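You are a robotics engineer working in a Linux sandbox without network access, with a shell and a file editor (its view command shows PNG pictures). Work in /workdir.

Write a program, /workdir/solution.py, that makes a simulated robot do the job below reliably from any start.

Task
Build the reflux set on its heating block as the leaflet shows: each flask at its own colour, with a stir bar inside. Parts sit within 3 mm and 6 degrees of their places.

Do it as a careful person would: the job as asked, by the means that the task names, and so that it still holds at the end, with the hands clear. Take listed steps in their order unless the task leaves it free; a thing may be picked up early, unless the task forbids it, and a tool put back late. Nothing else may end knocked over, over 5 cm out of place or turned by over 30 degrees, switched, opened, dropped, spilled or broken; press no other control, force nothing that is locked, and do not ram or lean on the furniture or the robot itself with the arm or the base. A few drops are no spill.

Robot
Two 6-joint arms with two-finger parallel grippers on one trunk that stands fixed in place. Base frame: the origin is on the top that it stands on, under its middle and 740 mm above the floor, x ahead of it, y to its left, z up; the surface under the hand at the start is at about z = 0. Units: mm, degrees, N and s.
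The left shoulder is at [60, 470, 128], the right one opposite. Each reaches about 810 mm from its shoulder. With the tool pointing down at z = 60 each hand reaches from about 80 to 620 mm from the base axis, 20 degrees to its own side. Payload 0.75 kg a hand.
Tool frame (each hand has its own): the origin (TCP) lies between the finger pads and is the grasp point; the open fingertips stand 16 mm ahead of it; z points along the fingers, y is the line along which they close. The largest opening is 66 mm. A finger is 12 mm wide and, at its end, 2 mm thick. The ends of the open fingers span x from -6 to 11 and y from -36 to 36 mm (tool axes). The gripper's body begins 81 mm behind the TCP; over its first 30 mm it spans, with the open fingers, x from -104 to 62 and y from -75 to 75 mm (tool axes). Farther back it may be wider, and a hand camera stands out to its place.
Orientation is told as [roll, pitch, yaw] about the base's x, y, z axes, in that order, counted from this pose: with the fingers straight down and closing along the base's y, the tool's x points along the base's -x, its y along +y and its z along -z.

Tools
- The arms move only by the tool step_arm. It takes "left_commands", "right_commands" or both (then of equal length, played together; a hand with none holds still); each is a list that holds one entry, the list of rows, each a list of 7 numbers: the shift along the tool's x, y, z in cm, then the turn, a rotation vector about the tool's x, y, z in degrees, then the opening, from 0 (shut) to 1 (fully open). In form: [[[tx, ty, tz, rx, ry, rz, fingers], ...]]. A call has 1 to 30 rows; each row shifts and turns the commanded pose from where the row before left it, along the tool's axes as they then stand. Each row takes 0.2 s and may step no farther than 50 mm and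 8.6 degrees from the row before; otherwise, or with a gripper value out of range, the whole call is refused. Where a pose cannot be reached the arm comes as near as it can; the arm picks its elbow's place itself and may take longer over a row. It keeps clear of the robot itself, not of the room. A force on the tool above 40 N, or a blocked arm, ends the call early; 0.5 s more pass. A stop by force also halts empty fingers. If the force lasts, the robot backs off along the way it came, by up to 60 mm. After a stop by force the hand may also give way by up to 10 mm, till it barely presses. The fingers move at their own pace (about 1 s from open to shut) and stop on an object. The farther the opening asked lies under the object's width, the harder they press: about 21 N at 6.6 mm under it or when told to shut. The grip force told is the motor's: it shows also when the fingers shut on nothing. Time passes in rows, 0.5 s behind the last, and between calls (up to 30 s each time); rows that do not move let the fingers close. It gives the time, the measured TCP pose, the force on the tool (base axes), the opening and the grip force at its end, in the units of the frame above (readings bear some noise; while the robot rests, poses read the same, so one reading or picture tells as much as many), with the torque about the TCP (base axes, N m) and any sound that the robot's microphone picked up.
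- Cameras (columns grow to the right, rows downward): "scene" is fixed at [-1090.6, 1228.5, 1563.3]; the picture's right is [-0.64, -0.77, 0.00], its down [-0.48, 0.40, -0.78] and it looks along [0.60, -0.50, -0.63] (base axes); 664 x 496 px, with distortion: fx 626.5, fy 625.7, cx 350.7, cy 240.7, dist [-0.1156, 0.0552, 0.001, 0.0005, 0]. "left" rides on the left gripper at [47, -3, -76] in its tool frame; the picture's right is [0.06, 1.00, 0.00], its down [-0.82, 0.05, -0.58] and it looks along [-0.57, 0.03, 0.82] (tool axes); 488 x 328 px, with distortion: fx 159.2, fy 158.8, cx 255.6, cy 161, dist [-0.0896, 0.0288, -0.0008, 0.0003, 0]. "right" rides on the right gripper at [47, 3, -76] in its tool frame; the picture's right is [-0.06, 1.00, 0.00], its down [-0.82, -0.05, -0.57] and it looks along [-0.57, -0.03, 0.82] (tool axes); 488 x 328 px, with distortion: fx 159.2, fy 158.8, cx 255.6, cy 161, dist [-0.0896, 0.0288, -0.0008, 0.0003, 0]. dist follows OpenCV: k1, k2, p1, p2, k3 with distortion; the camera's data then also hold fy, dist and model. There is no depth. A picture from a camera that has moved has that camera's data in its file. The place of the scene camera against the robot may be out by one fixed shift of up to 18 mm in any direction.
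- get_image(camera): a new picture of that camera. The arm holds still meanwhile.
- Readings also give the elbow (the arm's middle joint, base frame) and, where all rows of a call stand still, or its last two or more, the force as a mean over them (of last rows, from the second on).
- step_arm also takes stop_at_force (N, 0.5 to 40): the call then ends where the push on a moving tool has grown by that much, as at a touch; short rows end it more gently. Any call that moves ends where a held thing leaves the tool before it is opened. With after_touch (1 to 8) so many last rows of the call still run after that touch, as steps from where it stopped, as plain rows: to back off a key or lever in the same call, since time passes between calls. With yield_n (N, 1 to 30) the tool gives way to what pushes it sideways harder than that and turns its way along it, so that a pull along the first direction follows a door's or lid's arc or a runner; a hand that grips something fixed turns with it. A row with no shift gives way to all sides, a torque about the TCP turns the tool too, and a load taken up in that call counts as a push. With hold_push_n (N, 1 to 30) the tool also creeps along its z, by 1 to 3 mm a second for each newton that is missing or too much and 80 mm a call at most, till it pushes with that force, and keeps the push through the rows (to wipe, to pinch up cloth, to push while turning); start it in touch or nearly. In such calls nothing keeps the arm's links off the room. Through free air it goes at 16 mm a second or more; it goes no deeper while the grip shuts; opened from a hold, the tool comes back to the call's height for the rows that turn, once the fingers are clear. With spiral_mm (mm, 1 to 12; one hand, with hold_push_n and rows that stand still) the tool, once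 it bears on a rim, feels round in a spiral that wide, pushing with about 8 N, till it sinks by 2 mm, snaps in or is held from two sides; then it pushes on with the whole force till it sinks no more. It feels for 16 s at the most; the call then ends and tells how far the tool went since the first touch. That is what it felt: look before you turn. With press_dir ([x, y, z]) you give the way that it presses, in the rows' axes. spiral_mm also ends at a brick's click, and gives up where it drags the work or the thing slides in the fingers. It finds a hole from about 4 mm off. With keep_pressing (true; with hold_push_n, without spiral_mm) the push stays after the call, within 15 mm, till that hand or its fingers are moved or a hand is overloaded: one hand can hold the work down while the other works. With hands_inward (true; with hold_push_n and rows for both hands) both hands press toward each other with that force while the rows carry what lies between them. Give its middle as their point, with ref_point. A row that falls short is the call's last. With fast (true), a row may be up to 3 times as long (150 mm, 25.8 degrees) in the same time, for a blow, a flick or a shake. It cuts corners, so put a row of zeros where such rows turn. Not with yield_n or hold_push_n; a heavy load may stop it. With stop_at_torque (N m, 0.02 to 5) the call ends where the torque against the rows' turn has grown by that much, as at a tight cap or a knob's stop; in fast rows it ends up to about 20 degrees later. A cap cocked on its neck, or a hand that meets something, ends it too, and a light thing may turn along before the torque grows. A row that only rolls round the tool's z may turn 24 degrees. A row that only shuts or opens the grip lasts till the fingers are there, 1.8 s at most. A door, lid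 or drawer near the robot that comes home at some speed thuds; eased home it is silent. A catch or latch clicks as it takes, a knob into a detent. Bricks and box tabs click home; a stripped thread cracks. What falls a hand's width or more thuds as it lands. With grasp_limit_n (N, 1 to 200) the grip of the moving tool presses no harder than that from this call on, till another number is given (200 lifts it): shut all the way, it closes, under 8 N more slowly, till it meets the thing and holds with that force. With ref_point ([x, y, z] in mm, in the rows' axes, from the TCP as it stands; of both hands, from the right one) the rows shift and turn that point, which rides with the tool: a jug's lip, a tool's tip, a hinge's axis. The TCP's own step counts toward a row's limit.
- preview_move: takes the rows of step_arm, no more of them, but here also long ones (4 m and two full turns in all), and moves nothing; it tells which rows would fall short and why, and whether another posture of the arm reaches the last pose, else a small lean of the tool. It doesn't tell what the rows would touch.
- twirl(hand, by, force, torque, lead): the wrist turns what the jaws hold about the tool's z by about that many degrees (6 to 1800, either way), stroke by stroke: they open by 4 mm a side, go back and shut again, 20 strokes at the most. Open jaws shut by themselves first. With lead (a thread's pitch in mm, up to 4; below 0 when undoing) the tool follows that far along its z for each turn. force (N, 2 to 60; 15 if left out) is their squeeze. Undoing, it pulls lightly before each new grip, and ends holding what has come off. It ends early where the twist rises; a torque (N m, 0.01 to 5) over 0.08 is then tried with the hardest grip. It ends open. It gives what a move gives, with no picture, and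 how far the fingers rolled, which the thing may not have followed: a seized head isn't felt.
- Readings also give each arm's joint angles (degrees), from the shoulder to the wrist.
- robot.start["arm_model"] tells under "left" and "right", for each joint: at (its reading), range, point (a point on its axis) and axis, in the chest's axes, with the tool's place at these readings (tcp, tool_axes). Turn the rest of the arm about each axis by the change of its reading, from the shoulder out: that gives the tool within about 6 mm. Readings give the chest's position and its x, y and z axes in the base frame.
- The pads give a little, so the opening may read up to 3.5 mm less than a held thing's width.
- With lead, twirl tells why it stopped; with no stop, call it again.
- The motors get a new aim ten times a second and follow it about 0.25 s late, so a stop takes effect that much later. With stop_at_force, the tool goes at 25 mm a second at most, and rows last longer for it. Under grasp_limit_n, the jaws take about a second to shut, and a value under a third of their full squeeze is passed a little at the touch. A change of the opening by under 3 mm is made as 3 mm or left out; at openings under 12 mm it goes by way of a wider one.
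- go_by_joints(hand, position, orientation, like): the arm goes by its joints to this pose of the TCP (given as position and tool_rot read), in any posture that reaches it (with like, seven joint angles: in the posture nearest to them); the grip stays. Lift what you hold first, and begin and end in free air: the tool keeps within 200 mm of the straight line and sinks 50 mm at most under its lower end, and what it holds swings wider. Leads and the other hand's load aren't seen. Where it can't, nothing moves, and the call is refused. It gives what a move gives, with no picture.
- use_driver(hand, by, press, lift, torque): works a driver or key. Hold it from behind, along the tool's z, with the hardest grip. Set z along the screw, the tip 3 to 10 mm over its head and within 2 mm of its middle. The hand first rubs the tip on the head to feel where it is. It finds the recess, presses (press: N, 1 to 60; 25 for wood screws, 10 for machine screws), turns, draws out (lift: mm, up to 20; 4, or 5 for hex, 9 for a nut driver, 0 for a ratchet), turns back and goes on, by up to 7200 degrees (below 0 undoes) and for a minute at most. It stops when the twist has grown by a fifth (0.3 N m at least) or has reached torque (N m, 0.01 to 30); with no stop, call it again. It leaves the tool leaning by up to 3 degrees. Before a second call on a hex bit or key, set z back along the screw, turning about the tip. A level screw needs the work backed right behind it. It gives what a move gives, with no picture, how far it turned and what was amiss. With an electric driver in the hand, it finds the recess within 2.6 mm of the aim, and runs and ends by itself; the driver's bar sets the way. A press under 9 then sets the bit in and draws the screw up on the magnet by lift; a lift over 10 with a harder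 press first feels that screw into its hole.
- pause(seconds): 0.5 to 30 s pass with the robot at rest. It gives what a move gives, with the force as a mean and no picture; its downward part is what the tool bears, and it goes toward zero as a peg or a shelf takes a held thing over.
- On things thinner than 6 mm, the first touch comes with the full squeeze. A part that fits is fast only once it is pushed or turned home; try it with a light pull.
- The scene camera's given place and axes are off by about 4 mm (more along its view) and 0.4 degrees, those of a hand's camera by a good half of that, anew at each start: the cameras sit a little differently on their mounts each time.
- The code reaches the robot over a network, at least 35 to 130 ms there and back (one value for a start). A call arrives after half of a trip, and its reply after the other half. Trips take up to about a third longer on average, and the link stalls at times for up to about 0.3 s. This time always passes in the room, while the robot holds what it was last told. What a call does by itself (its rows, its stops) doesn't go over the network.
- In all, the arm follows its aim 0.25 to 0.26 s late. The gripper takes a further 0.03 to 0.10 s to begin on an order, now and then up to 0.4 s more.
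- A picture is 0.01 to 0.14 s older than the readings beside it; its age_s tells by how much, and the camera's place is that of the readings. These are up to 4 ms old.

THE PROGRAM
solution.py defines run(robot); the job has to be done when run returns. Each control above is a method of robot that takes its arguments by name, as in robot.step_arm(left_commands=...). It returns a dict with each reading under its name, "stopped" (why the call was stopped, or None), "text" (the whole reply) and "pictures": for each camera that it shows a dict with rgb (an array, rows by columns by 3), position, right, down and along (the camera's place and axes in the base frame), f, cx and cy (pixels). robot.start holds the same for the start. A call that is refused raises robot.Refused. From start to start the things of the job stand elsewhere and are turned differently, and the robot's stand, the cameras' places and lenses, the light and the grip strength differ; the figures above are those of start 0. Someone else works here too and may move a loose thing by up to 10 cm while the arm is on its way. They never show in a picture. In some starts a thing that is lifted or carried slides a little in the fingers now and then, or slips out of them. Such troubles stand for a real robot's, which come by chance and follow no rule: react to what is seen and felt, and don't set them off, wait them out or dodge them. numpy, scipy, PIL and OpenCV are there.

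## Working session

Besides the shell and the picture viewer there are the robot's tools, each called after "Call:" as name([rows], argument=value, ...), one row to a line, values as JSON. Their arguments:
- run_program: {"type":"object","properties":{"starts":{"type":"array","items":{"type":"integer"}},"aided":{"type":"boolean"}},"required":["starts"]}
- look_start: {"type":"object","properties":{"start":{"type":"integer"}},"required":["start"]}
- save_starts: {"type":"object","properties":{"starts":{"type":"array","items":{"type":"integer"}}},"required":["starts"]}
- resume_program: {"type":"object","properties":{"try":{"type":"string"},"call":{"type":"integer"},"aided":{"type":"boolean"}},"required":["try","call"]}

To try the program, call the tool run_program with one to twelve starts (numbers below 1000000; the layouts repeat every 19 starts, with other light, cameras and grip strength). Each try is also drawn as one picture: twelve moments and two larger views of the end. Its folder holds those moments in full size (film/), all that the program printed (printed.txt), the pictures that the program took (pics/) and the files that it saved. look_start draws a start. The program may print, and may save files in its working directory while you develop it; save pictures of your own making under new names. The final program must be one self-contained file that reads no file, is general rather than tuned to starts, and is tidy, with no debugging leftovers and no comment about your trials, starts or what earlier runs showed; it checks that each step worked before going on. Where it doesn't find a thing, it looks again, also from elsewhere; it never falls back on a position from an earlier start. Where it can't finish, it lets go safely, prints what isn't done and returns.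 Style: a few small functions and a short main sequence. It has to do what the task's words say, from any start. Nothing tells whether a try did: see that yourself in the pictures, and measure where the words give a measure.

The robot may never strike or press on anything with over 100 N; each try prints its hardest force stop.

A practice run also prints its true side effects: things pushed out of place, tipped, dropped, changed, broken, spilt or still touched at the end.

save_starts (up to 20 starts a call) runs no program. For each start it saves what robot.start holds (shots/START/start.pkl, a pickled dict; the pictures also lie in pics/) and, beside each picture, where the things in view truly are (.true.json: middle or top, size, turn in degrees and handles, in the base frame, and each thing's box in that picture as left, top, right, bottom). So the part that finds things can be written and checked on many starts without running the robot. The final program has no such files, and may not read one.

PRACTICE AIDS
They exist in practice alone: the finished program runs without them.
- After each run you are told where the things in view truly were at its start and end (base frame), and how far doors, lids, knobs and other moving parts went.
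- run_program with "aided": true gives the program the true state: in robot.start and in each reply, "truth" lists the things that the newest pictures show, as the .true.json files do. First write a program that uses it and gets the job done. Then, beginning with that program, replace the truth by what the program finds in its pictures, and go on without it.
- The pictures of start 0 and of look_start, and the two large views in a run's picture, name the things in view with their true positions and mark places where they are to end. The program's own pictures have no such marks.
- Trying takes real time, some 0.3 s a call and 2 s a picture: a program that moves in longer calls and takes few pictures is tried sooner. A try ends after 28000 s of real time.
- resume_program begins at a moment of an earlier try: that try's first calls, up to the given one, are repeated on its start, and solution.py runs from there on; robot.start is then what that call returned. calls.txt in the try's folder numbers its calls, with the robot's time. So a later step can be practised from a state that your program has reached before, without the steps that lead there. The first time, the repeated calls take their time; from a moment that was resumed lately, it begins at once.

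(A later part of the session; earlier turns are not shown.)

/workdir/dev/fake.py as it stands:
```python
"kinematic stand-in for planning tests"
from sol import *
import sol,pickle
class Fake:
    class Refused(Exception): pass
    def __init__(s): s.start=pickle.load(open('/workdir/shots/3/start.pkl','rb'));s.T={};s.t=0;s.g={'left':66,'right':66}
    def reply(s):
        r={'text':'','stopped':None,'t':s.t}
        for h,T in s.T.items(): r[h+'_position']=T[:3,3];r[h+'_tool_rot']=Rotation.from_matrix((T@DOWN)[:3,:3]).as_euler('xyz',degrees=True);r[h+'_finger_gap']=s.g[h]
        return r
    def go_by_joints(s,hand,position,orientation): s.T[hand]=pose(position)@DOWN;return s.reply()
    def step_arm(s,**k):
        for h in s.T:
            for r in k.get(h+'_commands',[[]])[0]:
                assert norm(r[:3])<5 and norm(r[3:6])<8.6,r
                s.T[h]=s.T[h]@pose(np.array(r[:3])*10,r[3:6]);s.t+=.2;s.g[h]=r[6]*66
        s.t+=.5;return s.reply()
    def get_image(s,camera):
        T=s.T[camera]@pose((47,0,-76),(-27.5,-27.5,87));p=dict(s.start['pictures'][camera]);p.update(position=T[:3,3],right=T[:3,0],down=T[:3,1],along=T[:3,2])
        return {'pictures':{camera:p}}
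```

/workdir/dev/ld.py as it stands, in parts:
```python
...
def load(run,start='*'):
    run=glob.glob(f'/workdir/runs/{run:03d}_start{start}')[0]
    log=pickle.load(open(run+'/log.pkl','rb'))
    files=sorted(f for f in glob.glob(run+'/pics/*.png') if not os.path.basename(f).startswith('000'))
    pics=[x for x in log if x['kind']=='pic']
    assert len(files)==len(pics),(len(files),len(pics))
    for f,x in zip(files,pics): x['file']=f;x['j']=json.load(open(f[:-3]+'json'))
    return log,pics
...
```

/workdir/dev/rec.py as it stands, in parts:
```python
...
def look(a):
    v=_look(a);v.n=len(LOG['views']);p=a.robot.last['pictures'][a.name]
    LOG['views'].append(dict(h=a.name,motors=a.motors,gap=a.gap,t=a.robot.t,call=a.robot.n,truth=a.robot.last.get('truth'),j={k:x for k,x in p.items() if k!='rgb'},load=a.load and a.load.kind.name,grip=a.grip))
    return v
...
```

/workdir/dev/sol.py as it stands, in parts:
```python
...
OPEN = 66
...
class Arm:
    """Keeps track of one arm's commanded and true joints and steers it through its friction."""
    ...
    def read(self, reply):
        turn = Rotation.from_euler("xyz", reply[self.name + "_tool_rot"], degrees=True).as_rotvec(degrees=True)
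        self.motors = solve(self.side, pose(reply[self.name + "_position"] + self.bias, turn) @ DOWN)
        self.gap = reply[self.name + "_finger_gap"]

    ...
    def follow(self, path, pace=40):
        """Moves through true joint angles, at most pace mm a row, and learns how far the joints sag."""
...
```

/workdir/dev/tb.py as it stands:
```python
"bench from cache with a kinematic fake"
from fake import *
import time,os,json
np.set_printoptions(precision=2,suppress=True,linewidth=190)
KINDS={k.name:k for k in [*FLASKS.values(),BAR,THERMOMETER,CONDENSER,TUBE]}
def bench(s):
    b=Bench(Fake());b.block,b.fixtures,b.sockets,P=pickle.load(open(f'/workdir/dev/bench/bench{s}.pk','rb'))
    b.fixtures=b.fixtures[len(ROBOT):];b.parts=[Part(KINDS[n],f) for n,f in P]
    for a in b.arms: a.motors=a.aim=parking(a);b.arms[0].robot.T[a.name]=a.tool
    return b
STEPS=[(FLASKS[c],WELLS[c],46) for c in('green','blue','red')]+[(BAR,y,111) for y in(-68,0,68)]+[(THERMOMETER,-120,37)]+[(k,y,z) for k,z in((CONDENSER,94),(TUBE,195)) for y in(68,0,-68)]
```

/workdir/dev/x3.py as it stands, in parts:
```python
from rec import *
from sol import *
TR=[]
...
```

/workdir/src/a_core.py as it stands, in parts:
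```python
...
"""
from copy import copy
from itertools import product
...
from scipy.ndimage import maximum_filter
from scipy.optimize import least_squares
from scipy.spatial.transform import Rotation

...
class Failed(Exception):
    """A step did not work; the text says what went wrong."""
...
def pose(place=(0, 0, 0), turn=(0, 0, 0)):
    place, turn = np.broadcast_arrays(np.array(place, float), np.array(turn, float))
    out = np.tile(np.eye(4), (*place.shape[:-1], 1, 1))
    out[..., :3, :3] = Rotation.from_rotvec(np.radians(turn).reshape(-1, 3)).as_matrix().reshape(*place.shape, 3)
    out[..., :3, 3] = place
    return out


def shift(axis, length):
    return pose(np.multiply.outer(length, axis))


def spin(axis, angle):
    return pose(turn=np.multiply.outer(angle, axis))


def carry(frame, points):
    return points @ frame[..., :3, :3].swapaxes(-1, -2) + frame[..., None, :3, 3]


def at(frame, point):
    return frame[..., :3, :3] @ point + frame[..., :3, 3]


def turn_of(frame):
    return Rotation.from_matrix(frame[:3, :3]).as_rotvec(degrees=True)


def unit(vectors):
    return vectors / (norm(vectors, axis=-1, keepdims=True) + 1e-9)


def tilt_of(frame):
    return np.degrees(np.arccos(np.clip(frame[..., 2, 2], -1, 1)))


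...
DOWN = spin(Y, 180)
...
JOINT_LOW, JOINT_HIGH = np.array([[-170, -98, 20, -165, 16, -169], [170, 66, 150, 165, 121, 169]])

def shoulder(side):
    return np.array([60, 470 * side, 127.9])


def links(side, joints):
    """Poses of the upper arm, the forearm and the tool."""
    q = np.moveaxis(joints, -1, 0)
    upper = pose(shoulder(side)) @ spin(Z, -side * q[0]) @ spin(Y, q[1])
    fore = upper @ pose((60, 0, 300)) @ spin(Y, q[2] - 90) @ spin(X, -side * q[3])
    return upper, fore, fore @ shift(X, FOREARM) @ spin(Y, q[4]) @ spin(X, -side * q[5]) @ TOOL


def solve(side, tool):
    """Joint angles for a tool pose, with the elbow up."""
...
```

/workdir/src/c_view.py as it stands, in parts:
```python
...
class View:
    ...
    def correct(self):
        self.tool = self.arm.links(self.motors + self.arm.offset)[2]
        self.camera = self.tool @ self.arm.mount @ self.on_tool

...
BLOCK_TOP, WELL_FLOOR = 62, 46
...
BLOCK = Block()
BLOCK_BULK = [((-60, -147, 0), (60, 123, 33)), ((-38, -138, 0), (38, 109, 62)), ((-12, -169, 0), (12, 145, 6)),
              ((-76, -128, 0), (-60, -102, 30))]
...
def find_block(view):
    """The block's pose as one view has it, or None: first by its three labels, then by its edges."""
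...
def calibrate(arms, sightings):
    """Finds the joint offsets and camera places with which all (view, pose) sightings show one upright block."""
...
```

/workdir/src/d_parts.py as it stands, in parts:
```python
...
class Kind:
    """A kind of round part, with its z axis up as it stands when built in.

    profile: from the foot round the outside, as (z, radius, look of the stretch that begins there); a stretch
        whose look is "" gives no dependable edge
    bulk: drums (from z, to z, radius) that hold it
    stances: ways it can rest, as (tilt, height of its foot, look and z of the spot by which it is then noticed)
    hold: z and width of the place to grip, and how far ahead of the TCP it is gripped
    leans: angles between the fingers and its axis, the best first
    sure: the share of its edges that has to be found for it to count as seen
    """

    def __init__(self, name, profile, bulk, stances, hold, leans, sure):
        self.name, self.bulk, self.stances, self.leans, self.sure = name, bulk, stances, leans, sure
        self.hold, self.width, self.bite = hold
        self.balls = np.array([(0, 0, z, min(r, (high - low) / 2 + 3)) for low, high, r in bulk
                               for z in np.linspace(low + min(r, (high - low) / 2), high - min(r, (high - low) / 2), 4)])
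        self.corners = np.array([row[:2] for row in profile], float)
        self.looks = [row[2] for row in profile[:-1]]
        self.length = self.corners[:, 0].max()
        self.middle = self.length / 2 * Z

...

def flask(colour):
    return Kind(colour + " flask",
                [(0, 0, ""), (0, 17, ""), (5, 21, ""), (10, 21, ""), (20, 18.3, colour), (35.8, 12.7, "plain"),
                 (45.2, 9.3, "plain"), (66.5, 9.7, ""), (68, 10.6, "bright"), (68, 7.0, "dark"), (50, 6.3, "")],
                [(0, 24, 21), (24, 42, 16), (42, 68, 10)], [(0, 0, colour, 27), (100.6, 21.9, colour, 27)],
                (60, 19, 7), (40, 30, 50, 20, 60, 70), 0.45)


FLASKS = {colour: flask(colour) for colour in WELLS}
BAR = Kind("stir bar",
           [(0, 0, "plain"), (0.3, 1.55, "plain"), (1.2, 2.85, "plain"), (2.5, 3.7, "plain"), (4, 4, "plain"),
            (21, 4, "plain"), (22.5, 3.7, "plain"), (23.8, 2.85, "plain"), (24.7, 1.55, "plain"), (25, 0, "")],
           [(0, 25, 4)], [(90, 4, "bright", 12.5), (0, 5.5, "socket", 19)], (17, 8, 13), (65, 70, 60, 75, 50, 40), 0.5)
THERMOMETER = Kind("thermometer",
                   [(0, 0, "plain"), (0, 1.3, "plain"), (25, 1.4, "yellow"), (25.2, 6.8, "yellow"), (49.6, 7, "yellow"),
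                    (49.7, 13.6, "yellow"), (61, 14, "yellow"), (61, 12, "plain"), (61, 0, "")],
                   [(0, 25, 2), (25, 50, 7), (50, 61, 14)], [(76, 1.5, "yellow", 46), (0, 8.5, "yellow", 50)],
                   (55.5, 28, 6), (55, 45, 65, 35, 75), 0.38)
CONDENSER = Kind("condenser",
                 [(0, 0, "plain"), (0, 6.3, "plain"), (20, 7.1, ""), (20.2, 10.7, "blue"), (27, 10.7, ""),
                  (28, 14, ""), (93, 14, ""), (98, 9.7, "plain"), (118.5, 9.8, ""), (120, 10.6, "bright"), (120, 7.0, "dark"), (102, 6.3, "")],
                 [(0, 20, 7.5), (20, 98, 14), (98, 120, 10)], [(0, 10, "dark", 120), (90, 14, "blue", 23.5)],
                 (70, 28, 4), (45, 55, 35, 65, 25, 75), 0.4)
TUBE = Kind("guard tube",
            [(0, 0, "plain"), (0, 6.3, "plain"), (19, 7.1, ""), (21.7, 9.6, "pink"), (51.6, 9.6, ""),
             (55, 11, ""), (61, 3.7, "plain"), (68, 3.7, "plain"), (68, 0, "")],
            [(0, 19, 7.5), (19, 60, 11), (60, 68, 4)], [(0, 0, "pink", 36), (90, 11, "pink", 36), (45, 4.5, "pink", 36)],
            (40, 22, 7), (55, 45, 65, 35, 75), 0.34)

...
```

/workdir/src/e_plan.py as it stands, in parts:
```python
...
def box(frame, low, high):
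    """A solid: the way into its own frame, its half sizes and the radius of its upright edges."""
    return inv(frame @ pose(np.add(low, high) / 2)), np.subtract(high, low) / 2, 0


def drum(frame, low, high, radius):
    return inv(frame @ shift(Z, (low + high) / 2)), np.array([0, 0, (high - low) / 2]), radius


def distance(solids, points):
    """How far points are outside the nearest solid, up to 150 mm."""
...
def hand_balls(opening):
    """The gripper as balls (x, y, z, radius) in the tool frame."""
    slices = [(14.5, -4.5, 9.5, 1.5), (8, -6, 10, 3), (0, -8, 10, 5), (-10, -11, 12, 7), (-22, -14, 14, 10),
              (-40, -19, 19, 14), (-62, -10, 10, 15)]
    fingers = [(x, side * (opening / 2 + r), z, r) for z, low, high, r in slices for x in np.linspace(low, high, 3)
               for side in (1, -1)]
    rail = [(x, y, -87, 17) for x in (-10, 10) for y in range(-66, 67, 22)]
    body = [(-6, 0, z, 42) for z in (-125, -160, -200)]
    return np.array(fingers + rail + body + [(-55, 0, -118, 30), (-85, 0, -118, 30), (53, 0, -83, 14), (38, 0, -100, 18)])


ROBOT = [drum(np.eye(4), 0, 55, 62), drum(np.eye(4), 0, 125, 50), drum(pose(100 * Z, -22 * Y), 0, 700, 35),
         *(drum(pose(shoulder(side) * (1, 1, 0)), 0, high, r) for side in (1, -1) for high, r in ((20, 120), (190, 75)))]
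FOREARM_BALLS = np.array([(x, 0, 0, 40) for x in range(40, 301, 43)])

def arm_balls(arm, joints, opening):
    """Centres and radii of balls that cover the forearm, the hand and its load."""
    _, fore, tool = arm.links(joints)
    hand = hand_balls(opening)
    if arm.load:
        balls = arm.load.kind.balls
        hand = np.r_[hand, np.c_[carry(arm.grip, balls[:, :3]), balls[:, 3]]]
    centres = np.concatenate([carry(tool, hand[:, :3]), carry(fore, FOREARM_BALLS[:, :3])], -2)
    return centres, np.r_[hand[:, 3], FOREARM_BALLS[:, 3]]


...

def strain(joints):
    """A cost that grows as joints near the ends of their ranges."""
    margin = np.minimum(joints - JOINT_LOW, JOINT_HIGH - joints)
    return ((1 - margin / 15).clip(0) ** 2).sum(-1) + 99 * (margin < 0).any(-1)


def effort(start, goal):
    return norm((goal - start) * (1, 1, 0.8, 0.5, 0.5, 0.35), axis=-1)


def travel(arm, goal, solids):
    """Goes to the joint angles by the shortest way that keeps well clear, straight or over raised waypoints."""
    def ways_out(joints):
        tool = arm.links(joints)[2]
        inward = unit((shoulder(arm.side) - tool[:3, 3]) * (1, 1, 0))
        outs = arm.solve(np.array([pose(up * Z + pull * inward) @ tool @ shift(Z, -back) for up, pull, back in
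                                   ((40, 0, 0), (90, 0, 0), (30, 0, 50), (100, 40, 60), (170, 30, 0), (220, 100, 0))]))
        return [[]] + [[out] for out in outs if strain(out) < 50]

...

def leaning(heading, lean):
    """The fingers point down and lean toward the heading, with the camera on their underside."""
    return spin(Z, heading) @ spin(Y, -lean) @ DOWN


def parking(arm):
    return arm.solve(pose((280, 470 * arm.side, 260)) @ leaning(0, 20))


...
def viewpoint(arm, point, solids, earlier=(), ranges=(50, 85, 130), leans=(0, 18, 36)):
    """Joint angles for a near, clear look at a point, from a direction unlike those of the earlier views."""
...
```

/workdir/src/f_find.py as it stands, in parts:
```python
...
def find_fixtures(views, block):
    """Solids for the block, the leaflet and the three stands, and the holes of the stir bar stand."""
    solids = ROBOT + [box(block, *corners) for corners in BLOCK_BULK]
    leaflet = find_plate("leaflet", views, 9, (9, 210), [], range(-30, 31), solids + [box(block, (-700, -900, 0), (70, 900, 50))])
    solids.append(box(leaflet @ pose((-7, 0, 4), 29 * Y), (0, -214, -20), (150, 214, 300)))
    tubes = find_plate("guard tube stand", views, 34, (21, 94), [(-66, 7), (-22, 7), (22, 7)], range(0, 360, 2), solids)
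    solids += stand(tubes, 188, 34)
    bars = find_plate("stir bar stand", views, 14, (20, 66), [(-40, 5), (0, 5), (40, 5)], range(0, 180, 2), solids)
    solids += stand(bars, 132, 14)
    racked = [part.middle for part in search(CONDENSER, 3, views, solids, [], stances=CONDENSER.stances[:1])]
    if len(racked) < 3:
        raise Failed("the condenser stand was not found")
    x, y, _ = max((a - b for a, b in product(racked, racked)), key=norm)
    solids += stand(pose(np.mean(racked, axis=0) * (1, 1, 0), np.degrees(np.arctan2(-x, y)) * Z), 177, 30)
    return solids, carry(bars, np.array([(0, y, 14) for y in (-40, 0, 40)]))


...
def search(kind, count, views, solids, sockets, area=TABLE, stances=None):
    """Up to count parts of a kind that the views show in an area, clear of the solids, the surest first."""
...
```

```bash
cd /workdir; python3 - <<'E'
p='/workdir/src/a_core.py';s=open(p).read()
s=s.replace('''def shoulder(side):''','''def leaning(heading, lean):
    """The fingers point down and lean toward the heading, with the camera on their underside."""
    return spin(Z, heading) @ spin(Y, -lean) @ DOWN


def shoulder(side):''')
open(p,'w').write(s)

p='/workdir/src/c_view.py';s=open(p).read()
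s=s.replace("((-12, -169, 0), (12, 145, 6)),","((-12, -169, 0), (12, 145, 2)),\n              ((-5, -162, 0), (5, 138, 6)),").replace("(5, 138, 6)),\n              ((-76","(5, 138, 6)), ((-76")
open(p,'w').write(s)

p='/workdir/src/d_parts.py';s=open(p).read()
s=s.replace('''    stances: ways it can rest, as (tilt, height of its foot, look and z of the spot by which it is then noticed)
    hold: z and width of the place to grip, and how far ahead of the TCP it is gripped
    leans: angles between the fingers and its axis, the best first
''','''    stances: ways it can rest, the steadiest first, as (tilt, height of its foot, look and z of the spot that shows it)
    holds: ways to grip it
''')
s=s.replace('''    def __init__(self, name, profile, bulk, stances, hold, leans, sure):
        self.name, self.bulk, self.stances, self.leans, self.sure = name, bulk, stances, leans, sure
        self.hold, self.width, self.bite = hold
''','''    def __init__(self, name, profile, bulk, stances, holds, sure):
        self.name, self.bulk, self.stances, self.sure = name, bulk, stances, sure
        self.holds = sorted(holds, key=lambda hold: hold.cost)
        self.width = self.holds[0].width
''')
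s=s.replace('''def flask(colour):''','''Hold = namedtuple("Hold", "cost width bite tool")


def holds(z, width, bite, best, extra=0, spread=90, twist=0):
    """Grips at a height z of a part, so far ahead of the TCP, with the fingers leaning to its axis by about best."""
    return [Hold(extra + abs(lean - best) / 30 + flip / 120, width, bite,
                 shift(Z, z) @ leaning(0, lean) @ spin(Z, twist + flip) @ pose((-1, 0, -bite)))
            for lean in range(max(best - spread, best % 10 + 20), min(best + spread, 145) + 1, 10) for flip in (0, 180)]


def flask(colour):''')
s=s.replace("(60, 19, 7), (40, 30, 50, 20, 60, 70), 0.45)","holds(60, 19, 7, 40), 0.45)")
s=s.replace('''(0, 5.5, "socket", 19)], (17, 8, 13), (65, 70, 60, 75, 50, 40), 0.5)''','''(0, 5.5, "socket", 19)],
           holds(17, 8, 13, 75) + holds(20, 8, 13, 65, 1.5) + holds(12.5, 25, 13, 90, 4, spread=0, twist=90), 0.5)''')
s=s.replace("(55.5, 28, 6), (55, 45, 65, 35, 75), 0.38)","holds(55.5, 28, 6, 55) + holds(36, 14, 8, 90, 3), 0.38)")
s=s.replace('''[(0, 10, "dark", 120), (90, 14, "blue", 23.5)]''','''[(90, 14, "blue", 23.5), (0, 10, "dark", 120)]''')
s=s.replace("(70, 28, 4), (45, 55, 35, 65, 25, 75), 0.4)","holds(70, 28, 4, 45) + holds(50, 28, 4, 75, 3), 0.4)")
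s=s.replace('''[(0, 0, "pink", 36), (90, 11, "pink", 36), (45, 4.5, "pink", 36)]''','''[(90, 11, "pink", 36), (0, 0, "pink", 36), (45, 4.5, "pink", 36)]''')
s=s.replace("(40, 22, 7), (55, 45, 65, 35, 75), 0.34)","holds(40, 22, 7, 55) + holds(50, 22, 7, 55, 1.5), 0.34)")
open(p,'w').write(s)

p='/workdir/src/a_core.py';s=open(p).read()
s=s.replace("from copy import copy","from collections import namedtuple\nfrom copy import copy").replace("from scipy.optimize import least_squares\n","")
open(p,'w').write(s)

p='/workdir/src/f_find.py';s=open(p).read()
s=s.replace("CONDENSER.stances[:1]","CONDENSER.stances[1:]")
open(p,'w').write(s)

p='/workdir/src/e_plan.py';s=open(p).read()
a=s.index("def arm_balls");b=s.index("def strain")
s=s[:a]+'''def arm_balls(arm, joints, opening=None):
    """Centres and radii of balls that cover the forearm and the hand: as it is, or empty with a given opening."""
    _, fore, tool = arm.links(joints)
    hand = hand_balls(arm.gap if opening is None else opening)
    if arm.load and opening is None:
        balls = arm.load.kind.balls
        hand = np.r_[hand, np.c_[carry(arm.grip, balls[:, :3]), balls[:, 3]]]
    centres = np.concatenate([carry(tool, hand[:, :3]), carry(fore, FOREARM_BALLS[:, :3])], -2)
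    return centres, np.r_[hand[:, 3], FOREARM_BALLS[:, 3]]


def room(arm, joints, solids, opening=None):
    """The gap between the arm and the solids or the table in each posture; fingertips may go down to the table."""
    gaps = np.full(joints.shape[:-1], -99.0)
    valid = ((joints > JOINT_LOW - 3) & (joints < JOINT_HIGH + 3)).all(-1)
    if valid.any():
        centres, radii = arm_balls(arm, joints[valid], opening)
        gaps[valid] = (np.minimum(distance(solids, centres), centres[..., 2] + 10 * (radii < 8)) - radii).min(-1)
    return gaps


'''+s[b:]
a=s.index("def travel");b=s.index("def parking")
s=s[:a]+'''def ways_out(arm, joints):
    """No waypoint, or one that is raised and drawn back from a posture."""
    tool = arm.links(joints)[2]
    inward = unit((shoulder(arm.side) - tool[:3, 3]) * (1, 1, 0))
    outs = arm.solve(np.array([pose(up * Z + pull * inward) @ tool @ shift(Z, -back) for up, pull, back in
                               ((40, 0, 0), (90, 0, 0), (30, 0, 50), (100, 40, 60), (170, 30, 0), (220, 100, 0))]))
    return [[]] + [[out] for out in outs if strain(out) < 50]


def ways_round(arm, goal):
    """No waypoint, or one high above the middle of the way, with the hand turned to any side."""
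    place = (arm.tool + arm.links(goal)[2])[:3, 3] / 2
    turns = spin(Z, np.arange(0, 360, 30)) @ pose(turn=turn_of(arm.tool))
    overs = arm.solve(np.concatenate([pose((*place[:2], z)) @ turns for z in (190, 300)]))
    return [[], [parking(arm)]] + [[over] for over in overs if strain(over) < 50]


def travel(arm, goal, solids):
    """Goes to the joint angles by a short way that keeps high and well clear, and keeps a flask upright."""
    def roughness(a, b):
        key = (*a, *b)
        if key not in known:
            way = np.linspace(a, b, int(effort(a, b) / 1.2) + 3)
            away = np.array([effort(start, way), effort(way, goal)])
            wanted, gaps = np.minimum(25, (ends[:, None] + 1.2 * away).min(0)), room(arm, way, solids)
            low = (np.minimum(85, 4 * away.min(0)) - room(arm, way, [])).clip(0).max()
            tilt = np.ptp(tilt_of(arm.links(np.r_[way, [start, goal]])[2] @ arm.grip)) if spills else 0
            barred = (gaps < np.minimum(wanted, 10) - 4).any() or tilt > 30 + spills * tilt_of(arm.tool @ arm.grip)
            known[key] = 1e4 * barred + 6 * (wanted - gaps).clip(0).max() + low + 2 * tilt
        return known[key]

    start, known, best = arm.joints, {}, (1e4, None)
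    ends, spills = room(arm, np.array([start, goal]), solids), bool(arm.load) and arm.load.kind in FLASKS.values()
    paths = [np.array([start, *first, *between, *last, goal])
             for first, between, last in product(ways_out(arm, start), ways_round(arm, goal), ways_out(arm, goal))]
    for cost, path in sorted(((effort(p[:-1], p[1:]).sum() + 10 * len(p), p) for p in paths), key=lambda pair: pair[0]):
        for a, b in zip(path, path[1:]):
            cost += roughness(a, b) if cost < best[0] else 0
        best = min(best, (cost, path), key=lambda pair: pair[0])
    if best[1] is None:
        raise Failed(f"the {arm.name} arm has no clear way")
    for corner in best[1][1:]:
        arm.follow([corner])


'''+s[b:]
s=s.replace('''            tilt = np.ptp(tilt_of(arm.links(np.r_[way, [start, goal]])[2] @ arm.grip)) if spills else 0
            barred = (gaps < np.minimum(wanted, 10) - 4).any() or tilt > 30 + spills * tilt_of(arm.tool @ arm.grip)
''','''            tilt = (tilt_of(arm.links(way)[2] @ arm.grip).max() - tilt_of(arm.tool @ arm.grip)).clip(0) if spills else 0
            barred = (gaps < np.minimum(wanted, 10) - 4).any() or tilt > 28
''')
s=s.replace("slices = [(14.5, -4.5, 9.5, 1.5), (8, -6, 10, 3), (0, -8, 10, 5), (-10, -11, 12, 7), (-22, -14, 14, 10),\n              (-40, -19, 19, 14), (-62, -10, 10, 15)]",
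"slices = [(14.5, -4.5, 6.5, 1.5), (8, -3.5, 7.5, 2.5), (0, -3, 8, 4), (-10, -4, 10, 6), (-22, -5, 11, 9),\n              (-40, -8, 14, 13), (-62, -10, 14, 15)]")
open(p,'w').write(s)
E
cat > src/g_job.py <<'E'


# ---------------------------------------------------------------- what is known of the table

UNSEEN = ROBOT + [box(np.eye(4), (-150, -600, 0), (700, 600, 135)), box(np.eye(4), (480, -600, 0), (700, 600, 280))]
PATCHES = (300, 70), (450, 70), (450, 250), (430, 430), (280, 450), (300, 260), (160, 330), (10, 270), (30, 140), (160, 130)
COUNTS = {**dict.fromkeys(FLASKS.values(), 1), THERMOMETER: 1, CONDENSER: 3, TUBE: 3, BAR: 3}


class Bench:
    """The arms, the fixed things, the loose parts and the parts that are built in."""

    def __init__(self, robot):
        self.arms = [Arm(robot, "left", 1), Arm(robot, "right", -1)]
        self.block, self.fixtures, self.sockets = None, UNSEEN, []
        self.loose, self.built = [], []

    def things(self, without=None):
        return self.fixtures + [solid for part in self.loose + self.built if part is not without for solid in part.solids()]

    def solids(self, arm):
        """All that an arm has to keep clear of."""
        other = next(a for a in self.arms if a is not arm)
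        centres, radii = arm_balls(other, other.joints, OPEN)
        bulk = [drum(pose(c), -r - 15, r + 15, r + 40) for c, r in zip(centres[::-2], radii[::-2]) if r > 25]
        return self.things() + bulk + [drum(other.tool, -100, 20, 85)]

    def park(self, arm):
        if effort(arm.joints, parking(arm)) > 5:
            travel(arm, parking(arm), self.solids(arm))

    def make_way(self, arm):
        self.park(next(a for a in self.arms if a is not arm))

    def go(self, arm, joints):
        self.make_way(arm)
        travel(arm, joints, self.solids(arm))

    def peer(self, arm, point, earlier=(), **options):
        """A view of a point, from a direction unlike those of the earlier views."""
        self.make_way(arm)
        self.go(arm, viewpoint(arm, point, self.solids(arm), earlier, **options))
        return arm.look()


def sight_block(bench, arm):
    """Views of the block from many sides, with its pose in each."""
    views, sightings = [], []
    for x, y in product((270, 170, 370), (50, -70, 170)):
        views.append(bench.peer(arm, np.array([x, y, BLOCK_TOP]), ranges=(160, 200), leans=(0, 15)))
        frame = find_block(views[-1])
        if frame is not None:
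            break
    else:
        raise Failed("the block was not found")
    sightings.append((views[-1], frame))
    for k in range(16):
        point = at(frame, (0, (-40, 30)[k % 2], BLOCK_TOP))
        views.append(bench.peer(arm, point, views, ranges=(120, 150, 190), leans=(-20, 0, 20, 35, 50)))
        seen = find_block(views[-1])
        if seen is not None:
            sightings.append((views[-1], seen))
        if len(sightings) == 9:
            return sightings
    raise Failed(f"the {arm.name} camera does not see the block well")


def survey(bench, arm):
    """Views of the arm's half of the table, two of each patch."""
    views = []
    for x, y in PATCHES:
        point, pair = np.array([x, y * arm.side, 20]), []
        for _ in range(2):
            pair.append(bench.peer(arm, point, pair, ranges=(170, 210, 250), leans=(0, 15, 30)))
        views += pair
    return views


def take_stock(bench, views):
    """Finds the parts that are neither built in nor known to be loose somewhere."""
    for kind, count in COUNTS.items():
        missing = count - sum(part.kind is kind for part in bench.loose + bench.built)
        if missing:
            bench.loose += search(kind, missing, views, bench.things(), bench.sockets)
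    for part in bench.loose: print("  loose", part.kind.name, part.middle, "%.0f %.2f" % (tilt_of(part.frame), part.share))  #D


def explore(bench):
    """Calibrates the arms on the block and finds everything else on the table."""
    sightings, views = [], []
    for arm in bench.arms:
        sightings += sight_block(bench, arm)
        views += survey(bench, arm)
    bench.block = calibrate(bench.arms, sightings)
    views += [view for view, _ in sightings]
    for view in views:
        view.correct()
    bench.fixtures, bench.sockets = find_fixtures(views, bench.block)
    take_stock(bench, views)
E
cat > src/h_hands.py <<'E'


# ---------------------------------------------------------------- choosing a grasp

APPROACH = 45
HEADINGS = np.arange(0, 360, 10)
DETOUR, NEVER = 20, 99  # the costs of having to set a part aside and take it anew, and of what cannot be done
Grasp = namedtuple("Grasp", "cost hold opening tool frame", defaults=[None] * 4)


def awkwardness(arm, tools, moves, solids, opening):
    """A cost for each tool pose, from how tight it is there and after each (rise, step back)."""
    joints = arm.solve(np.array([shift(Z, rise) @ tools @ shift(Z, -back) for rise, back in moves]))
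    costs = strain(joints).max(0)
    gaps = room(arm, joints[:, costs < NEVER], solids, opening).min(0)
    costs[costs < NEVER] += ((12 - gaps).clip(0) / 4) ** 2 + NEVER * (gaps < 1)
    return costs


def placings(arm, grip, width, frame, solids):
    """Tool poses that bring a part, held so, to a pose, and their costs."""
    tools = frame @ spin(Z, HEADINGS) @ inv(grip)
    return tools, awkwardness(arm, tools, ((0, 0), (0, 20), (0, APPROACH), (20, 0), (45, 0)), solids, width + 14)


def takings(part, hold):
    """Tool poses that take a hold of a part, the part's pose for each, and costs for slant and for a shallow bite."""
    tilt, (x, y, _) = tilt_of(part.frame), part.frame[:3, 2]
    frames = pose(part.frame[:3, 3]) @ spin(Z, np.degrees(np.arctan2(y, x))) @ spin(Y, tilt)
    frames = frames @ spin(Z, HEADINGS if tilt < 60 else np.arange(-36, 37, 12))
    if part.kind is BAR and tilt > 60:
        frames = np.concatenate([frames, frames @ pose(BAR.length * Z, 180 * Y)])
    tools = frames @ hold.tool
    tips = carry(tools, np.array([(x, y * (hold.width / 2 + 4), 16) for x in (-5, 8) for y in (1, -1)]))
    back = (1.2 - tips[..., 2].min(1)).clip(0) / (-tools[:, 2, 2]).clip(0.1)
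    costs = (hold.bite + back - 13).clip(0) ** 2 / 5 + NEVER * (hold.bite + back > 17.5) + 10 * np.abs(tools[:, 2, 1])
    hand = hand_balls(hold.width)
    pinched = (distance(part.solids(), carry(tools, hand[:, :3])) - hand[:, 3]).min(1) < -1.5
    return tools @ shift(Z, -back), frames, costs + NEVER * pinched


def best_grasp(bench, arm, part, seat):
    """The best way to take a part, if possible so that it can be brought straight to its seat."""
    best, others = Grasp(NEVER), bench.things(without=part)
    for hold in part.kind.holds:
        tools, frames, costs = takings(part, hold)
        joints = arm.solve(tools)
        costs += hold.cost + effort(arm.joints, joints) / 200
        hopeful = costs + strain(joints) < best.cost
        if not hopeful.any():
            continue
        tools, frames, costs, joints = tools[hopeful], frames[hopeful], costs[hopeful], joints[hopeful]
        places, placing = placings(arm, inv(hold.tool), hold.width, seat.frame, others)
        costs += (placing + effort(joints[:, None], arm.solve(places)) / 150).min(1).clip(0, DETOUR)
        for spare, extra in ((26, 0), (14, 0.5), (8, 2)):
            moves = (0, 0), (0, 20), (0, APPROACH), (15, 0), (35, 0)
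            total = costs + extra + awkwardness(arm, tools, moves, others, hold.width + spare)
            k = total.argmin()
            if total[k] < best.cost:
                best = Grasp(total[k], hold, hold.width + spare, tools[k], frames[k])
    return best
E
./build.sh; sed -i 's/^from sol import \*/from sol import *\nfrom scipy.optimize import least_squares/' dev/dv.py; python3 - <<'E'
p='/workdir/dev/fake.py';s=open(p).read()
s=s.replace("return {'pictures':{camera:p}}","return {**s.reply(),'pictures':{camera:p}}")
open(p,'w').write(s)
p='/workdir/dev/tb.py';s=open(p).read()
s=s.replace("b.fixtures=b.fixtures[len(ROBOT):];b.parts=","b.fixtures=ROBOT+[box(b.block,*c) for c in BLOCK_BULK]+b.fixtures[-7:];b.loose=")
s=s.replace("for a in b.arms: a.motors","for a in b.arms: a.bias*=0;a.motors")
open(p,'w').write(s)
E
sed -i 's/b.parts/b.loose/' dev/top.py
cat > dev/t.py <<'E'
from tb import *
import sys,types
for s in map(int,sys.argv[1:]):
    b=bench(s);out=[];t=time.time()
    for k,y,z in STEPS:
        seat=types.SimpleNamespace(frame=b.block@pose((0,y,z)));o=[(best_grasp(b,a,p,seat),a,p) for a in b.arms for p in b.loose if p.kind is k]
        g,a,p=min(o,key=lambda x:x[0].cost)
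        if g.cost<99:
            G=inv(g.tool)@g.frame;d='%.0f/%d%s'%(g.cost,round(180-tilt_of(G)),'f'*int(G[0,2]>0))
            if g.cost>6: d+='[w%d+%d r%.0f z%.0f]'%(g.hold.width,g.opening-g.hold.width,np.degrees(np.arcsin(g.tool[2,1])),at(g.hold.tool,(1,0,g.hold.bite))[2])
        else: d='NEVER'
        if g.cost>2.5: out.append('%s%s %s'%(k.name[:2],a.name[0].upper(),d))
        b.loose.remove(p);p.frame=seat.frame
        if k is not BAR: b.built.append(p)
    print(s,' '.join(out),'%.0fs'%(time.time()-t))
E
./par.sh t.py
```

```text
0 stL 3/75 stL 3/75 stL 5/95 4s
1 stL 3/75 stL 4/85 stL 8/75[w8+14 r-12 z20] 5s
2 stL 3/85 stL 7/25[w8+26 r0 z20] stL 8/95[w8+26 r12 z17] thR 6/75[w28+14 r23 z56] 6s
3 stL 4/85f stL 7/95[w8+26 r0 z17] stL 8/95[w8+26 r12 z17] 6s
4 stL 5/65 stL 6/95 stL 11/105[w8+14 r12 z17] thR 4/55 5s
5 stL 3/85 stL 5/95 stL 5/95 thR 5/75 5s
6 stL 4/85 stL 5/95 stL 6/25[w8+26 r0 z20] thR 3/65f 8s
7 stL 3/75 stL 6/25[w8+26 r0 z20] stL 10/105[w8+26 r12 z17] thR 6/55[w28+14 r23 z56] 7s
8 stL 4/75 stL 4/85 stL 9/75[w8+8 r0 z17] 7s
9 stL 3/75 stL 3/75 stL 5/95 thR 3/85 4s
10 stL 3/75 stL 7/85[w8+14 r12 z17] stL 8/95[w8+26 r12 z17] thR 8/65[w28+14 r23 z56] 5s
11 stL 3/75 stL 4/85 stL 5/95 guR 3/105 6s
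12 stL 3/75 stL 6/105[w8+26 r0 z17] 8s
13 stL 3/75 stL 3/75 stL 3/85 guR 3/95 7s
14 stL 3/75 stL 3/75 stL 4/75f 4s
15 stL 3/75 stL 4/95 stL 6/25 thR 4/75f 8s
16 stL 8/85[w8+26 r12 z17] stL 9/105[w8+26 r0 z17] stL 12/55[w8+8 r0 z20] 6s
17 stL 6/85f stL 6/65[w8+14 r0 z20] stL 6/25[w8+26 r-0 z20] guL 3/55 guL 3/35 9s
18 stL 3/75 stL 3/75 stL 3/75 thL NEVER 5s
```

```bash
cd /workdir; cat > dev/t2.py <<'E'
from tb import *
import sys,types
b=bench(18)
for k,y,z in STEPS[:6]:
    p=next(p for p in b.loose if p.kind is k);b.loose.remove(p);p.frame=b.block@pose((0,y,z));b.built.append(p)
p=next(p for p in b.loose if p.kind is THERMOMETER);arm=b.arms[1];S=b.things(p);print(inv(b.block)@p.frame)
R=[]
for hold in p.kind.holds:
    tools,frames,costs=takings(p,hold)
    for t,c,r in zip(tools,costs,range(-36,37,12)):
        J=arm.solve(t[None]);g=room(arm,J,S,hold.width+8)[0]
        if g>-90:
            C,rad=arm_balls(arm,J[0],hold.width+8);d=np.array([distance([s],C)-rad for s in S]);i,j=np.unravel_index(d.argmin(),d.shape)
            R.append((round(g,1),round(c,1),hold.width,round(180-tilt_of(hold.tool)),hold.tool[2,0]>0,r,int(i),at(inv(t),C[j]).round()))
for r in sorted(R,key=lambda r:-r[0])[:22]: print(*r)
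E
cd dev; python3 t2.py
```

```text
[[  0.03   0.99   0.11  68.61]
 [ -0.25   0.11  -0.96 -91.29]
 [ -0.97   0.     0.26  -1.35]
 [  0.     0.     0.     1.  ]]
1.1 209.4 14 50 True -36 7 [ 7. 13. 15.]
1.1 213.0 14 40 True -36 7 [ 7. 13. 14.]
-0.8 103.9 14 60 True -24 7 [ 7. 13. 14.]
-1.1 105.2 14 50 True -24 7 [ 10.  17. -10.]
-1.4 109.1 28 45 True -36 7 [ 1. 20. 15.]
-1.7 206.3 14 40 True -24 7 [ 10.  17. -10.]
-1.9 8.0 28 55 True -36 7 [ 1. 20. 15.]
-2.1 7.6 28 55 False -36 7 [  1. -20.  15.]
-2.4 107.9 14 60 True -36 32 [-10. -26. -62.]
-2.6 6.5 28 65 False -36 7 [  1. -20.  15.]
-2.6 6.6 28 65 True -36 7 [ 1. 19. 14.]
-3.1 6.2 28 75 True -36 32 [-10. -33. -62.]
-3.5 218.7 14 30 True -36 20 [ 53.   0. -83.]
-4.0 4.2 28 45 True -24 7 [ 1. 20. 14.]
-4.1 6.6 28 65 True 36 7 [-5. 19. 15.]
-4.4 107.6 14 60 False -36 32 [ 14.  26. -62.]
-4.6 3.9 28 55 True -24 7 [-4. 20. 14.]
-5.0 6.3 28 75 False -36 32 [ 14.  33. -62.]
-5.3 3.9 28 55 True 24 7 [-5. 19. 14.]
-5.3 101.0 14 60 True -12 7 [  3.  17. -10.]
-5.3 102.1 14 40 True -12 7 [  3.  17. -10.]
-5.4 3.9 28 65 True -24 7 [-4. 20. 14.]
```

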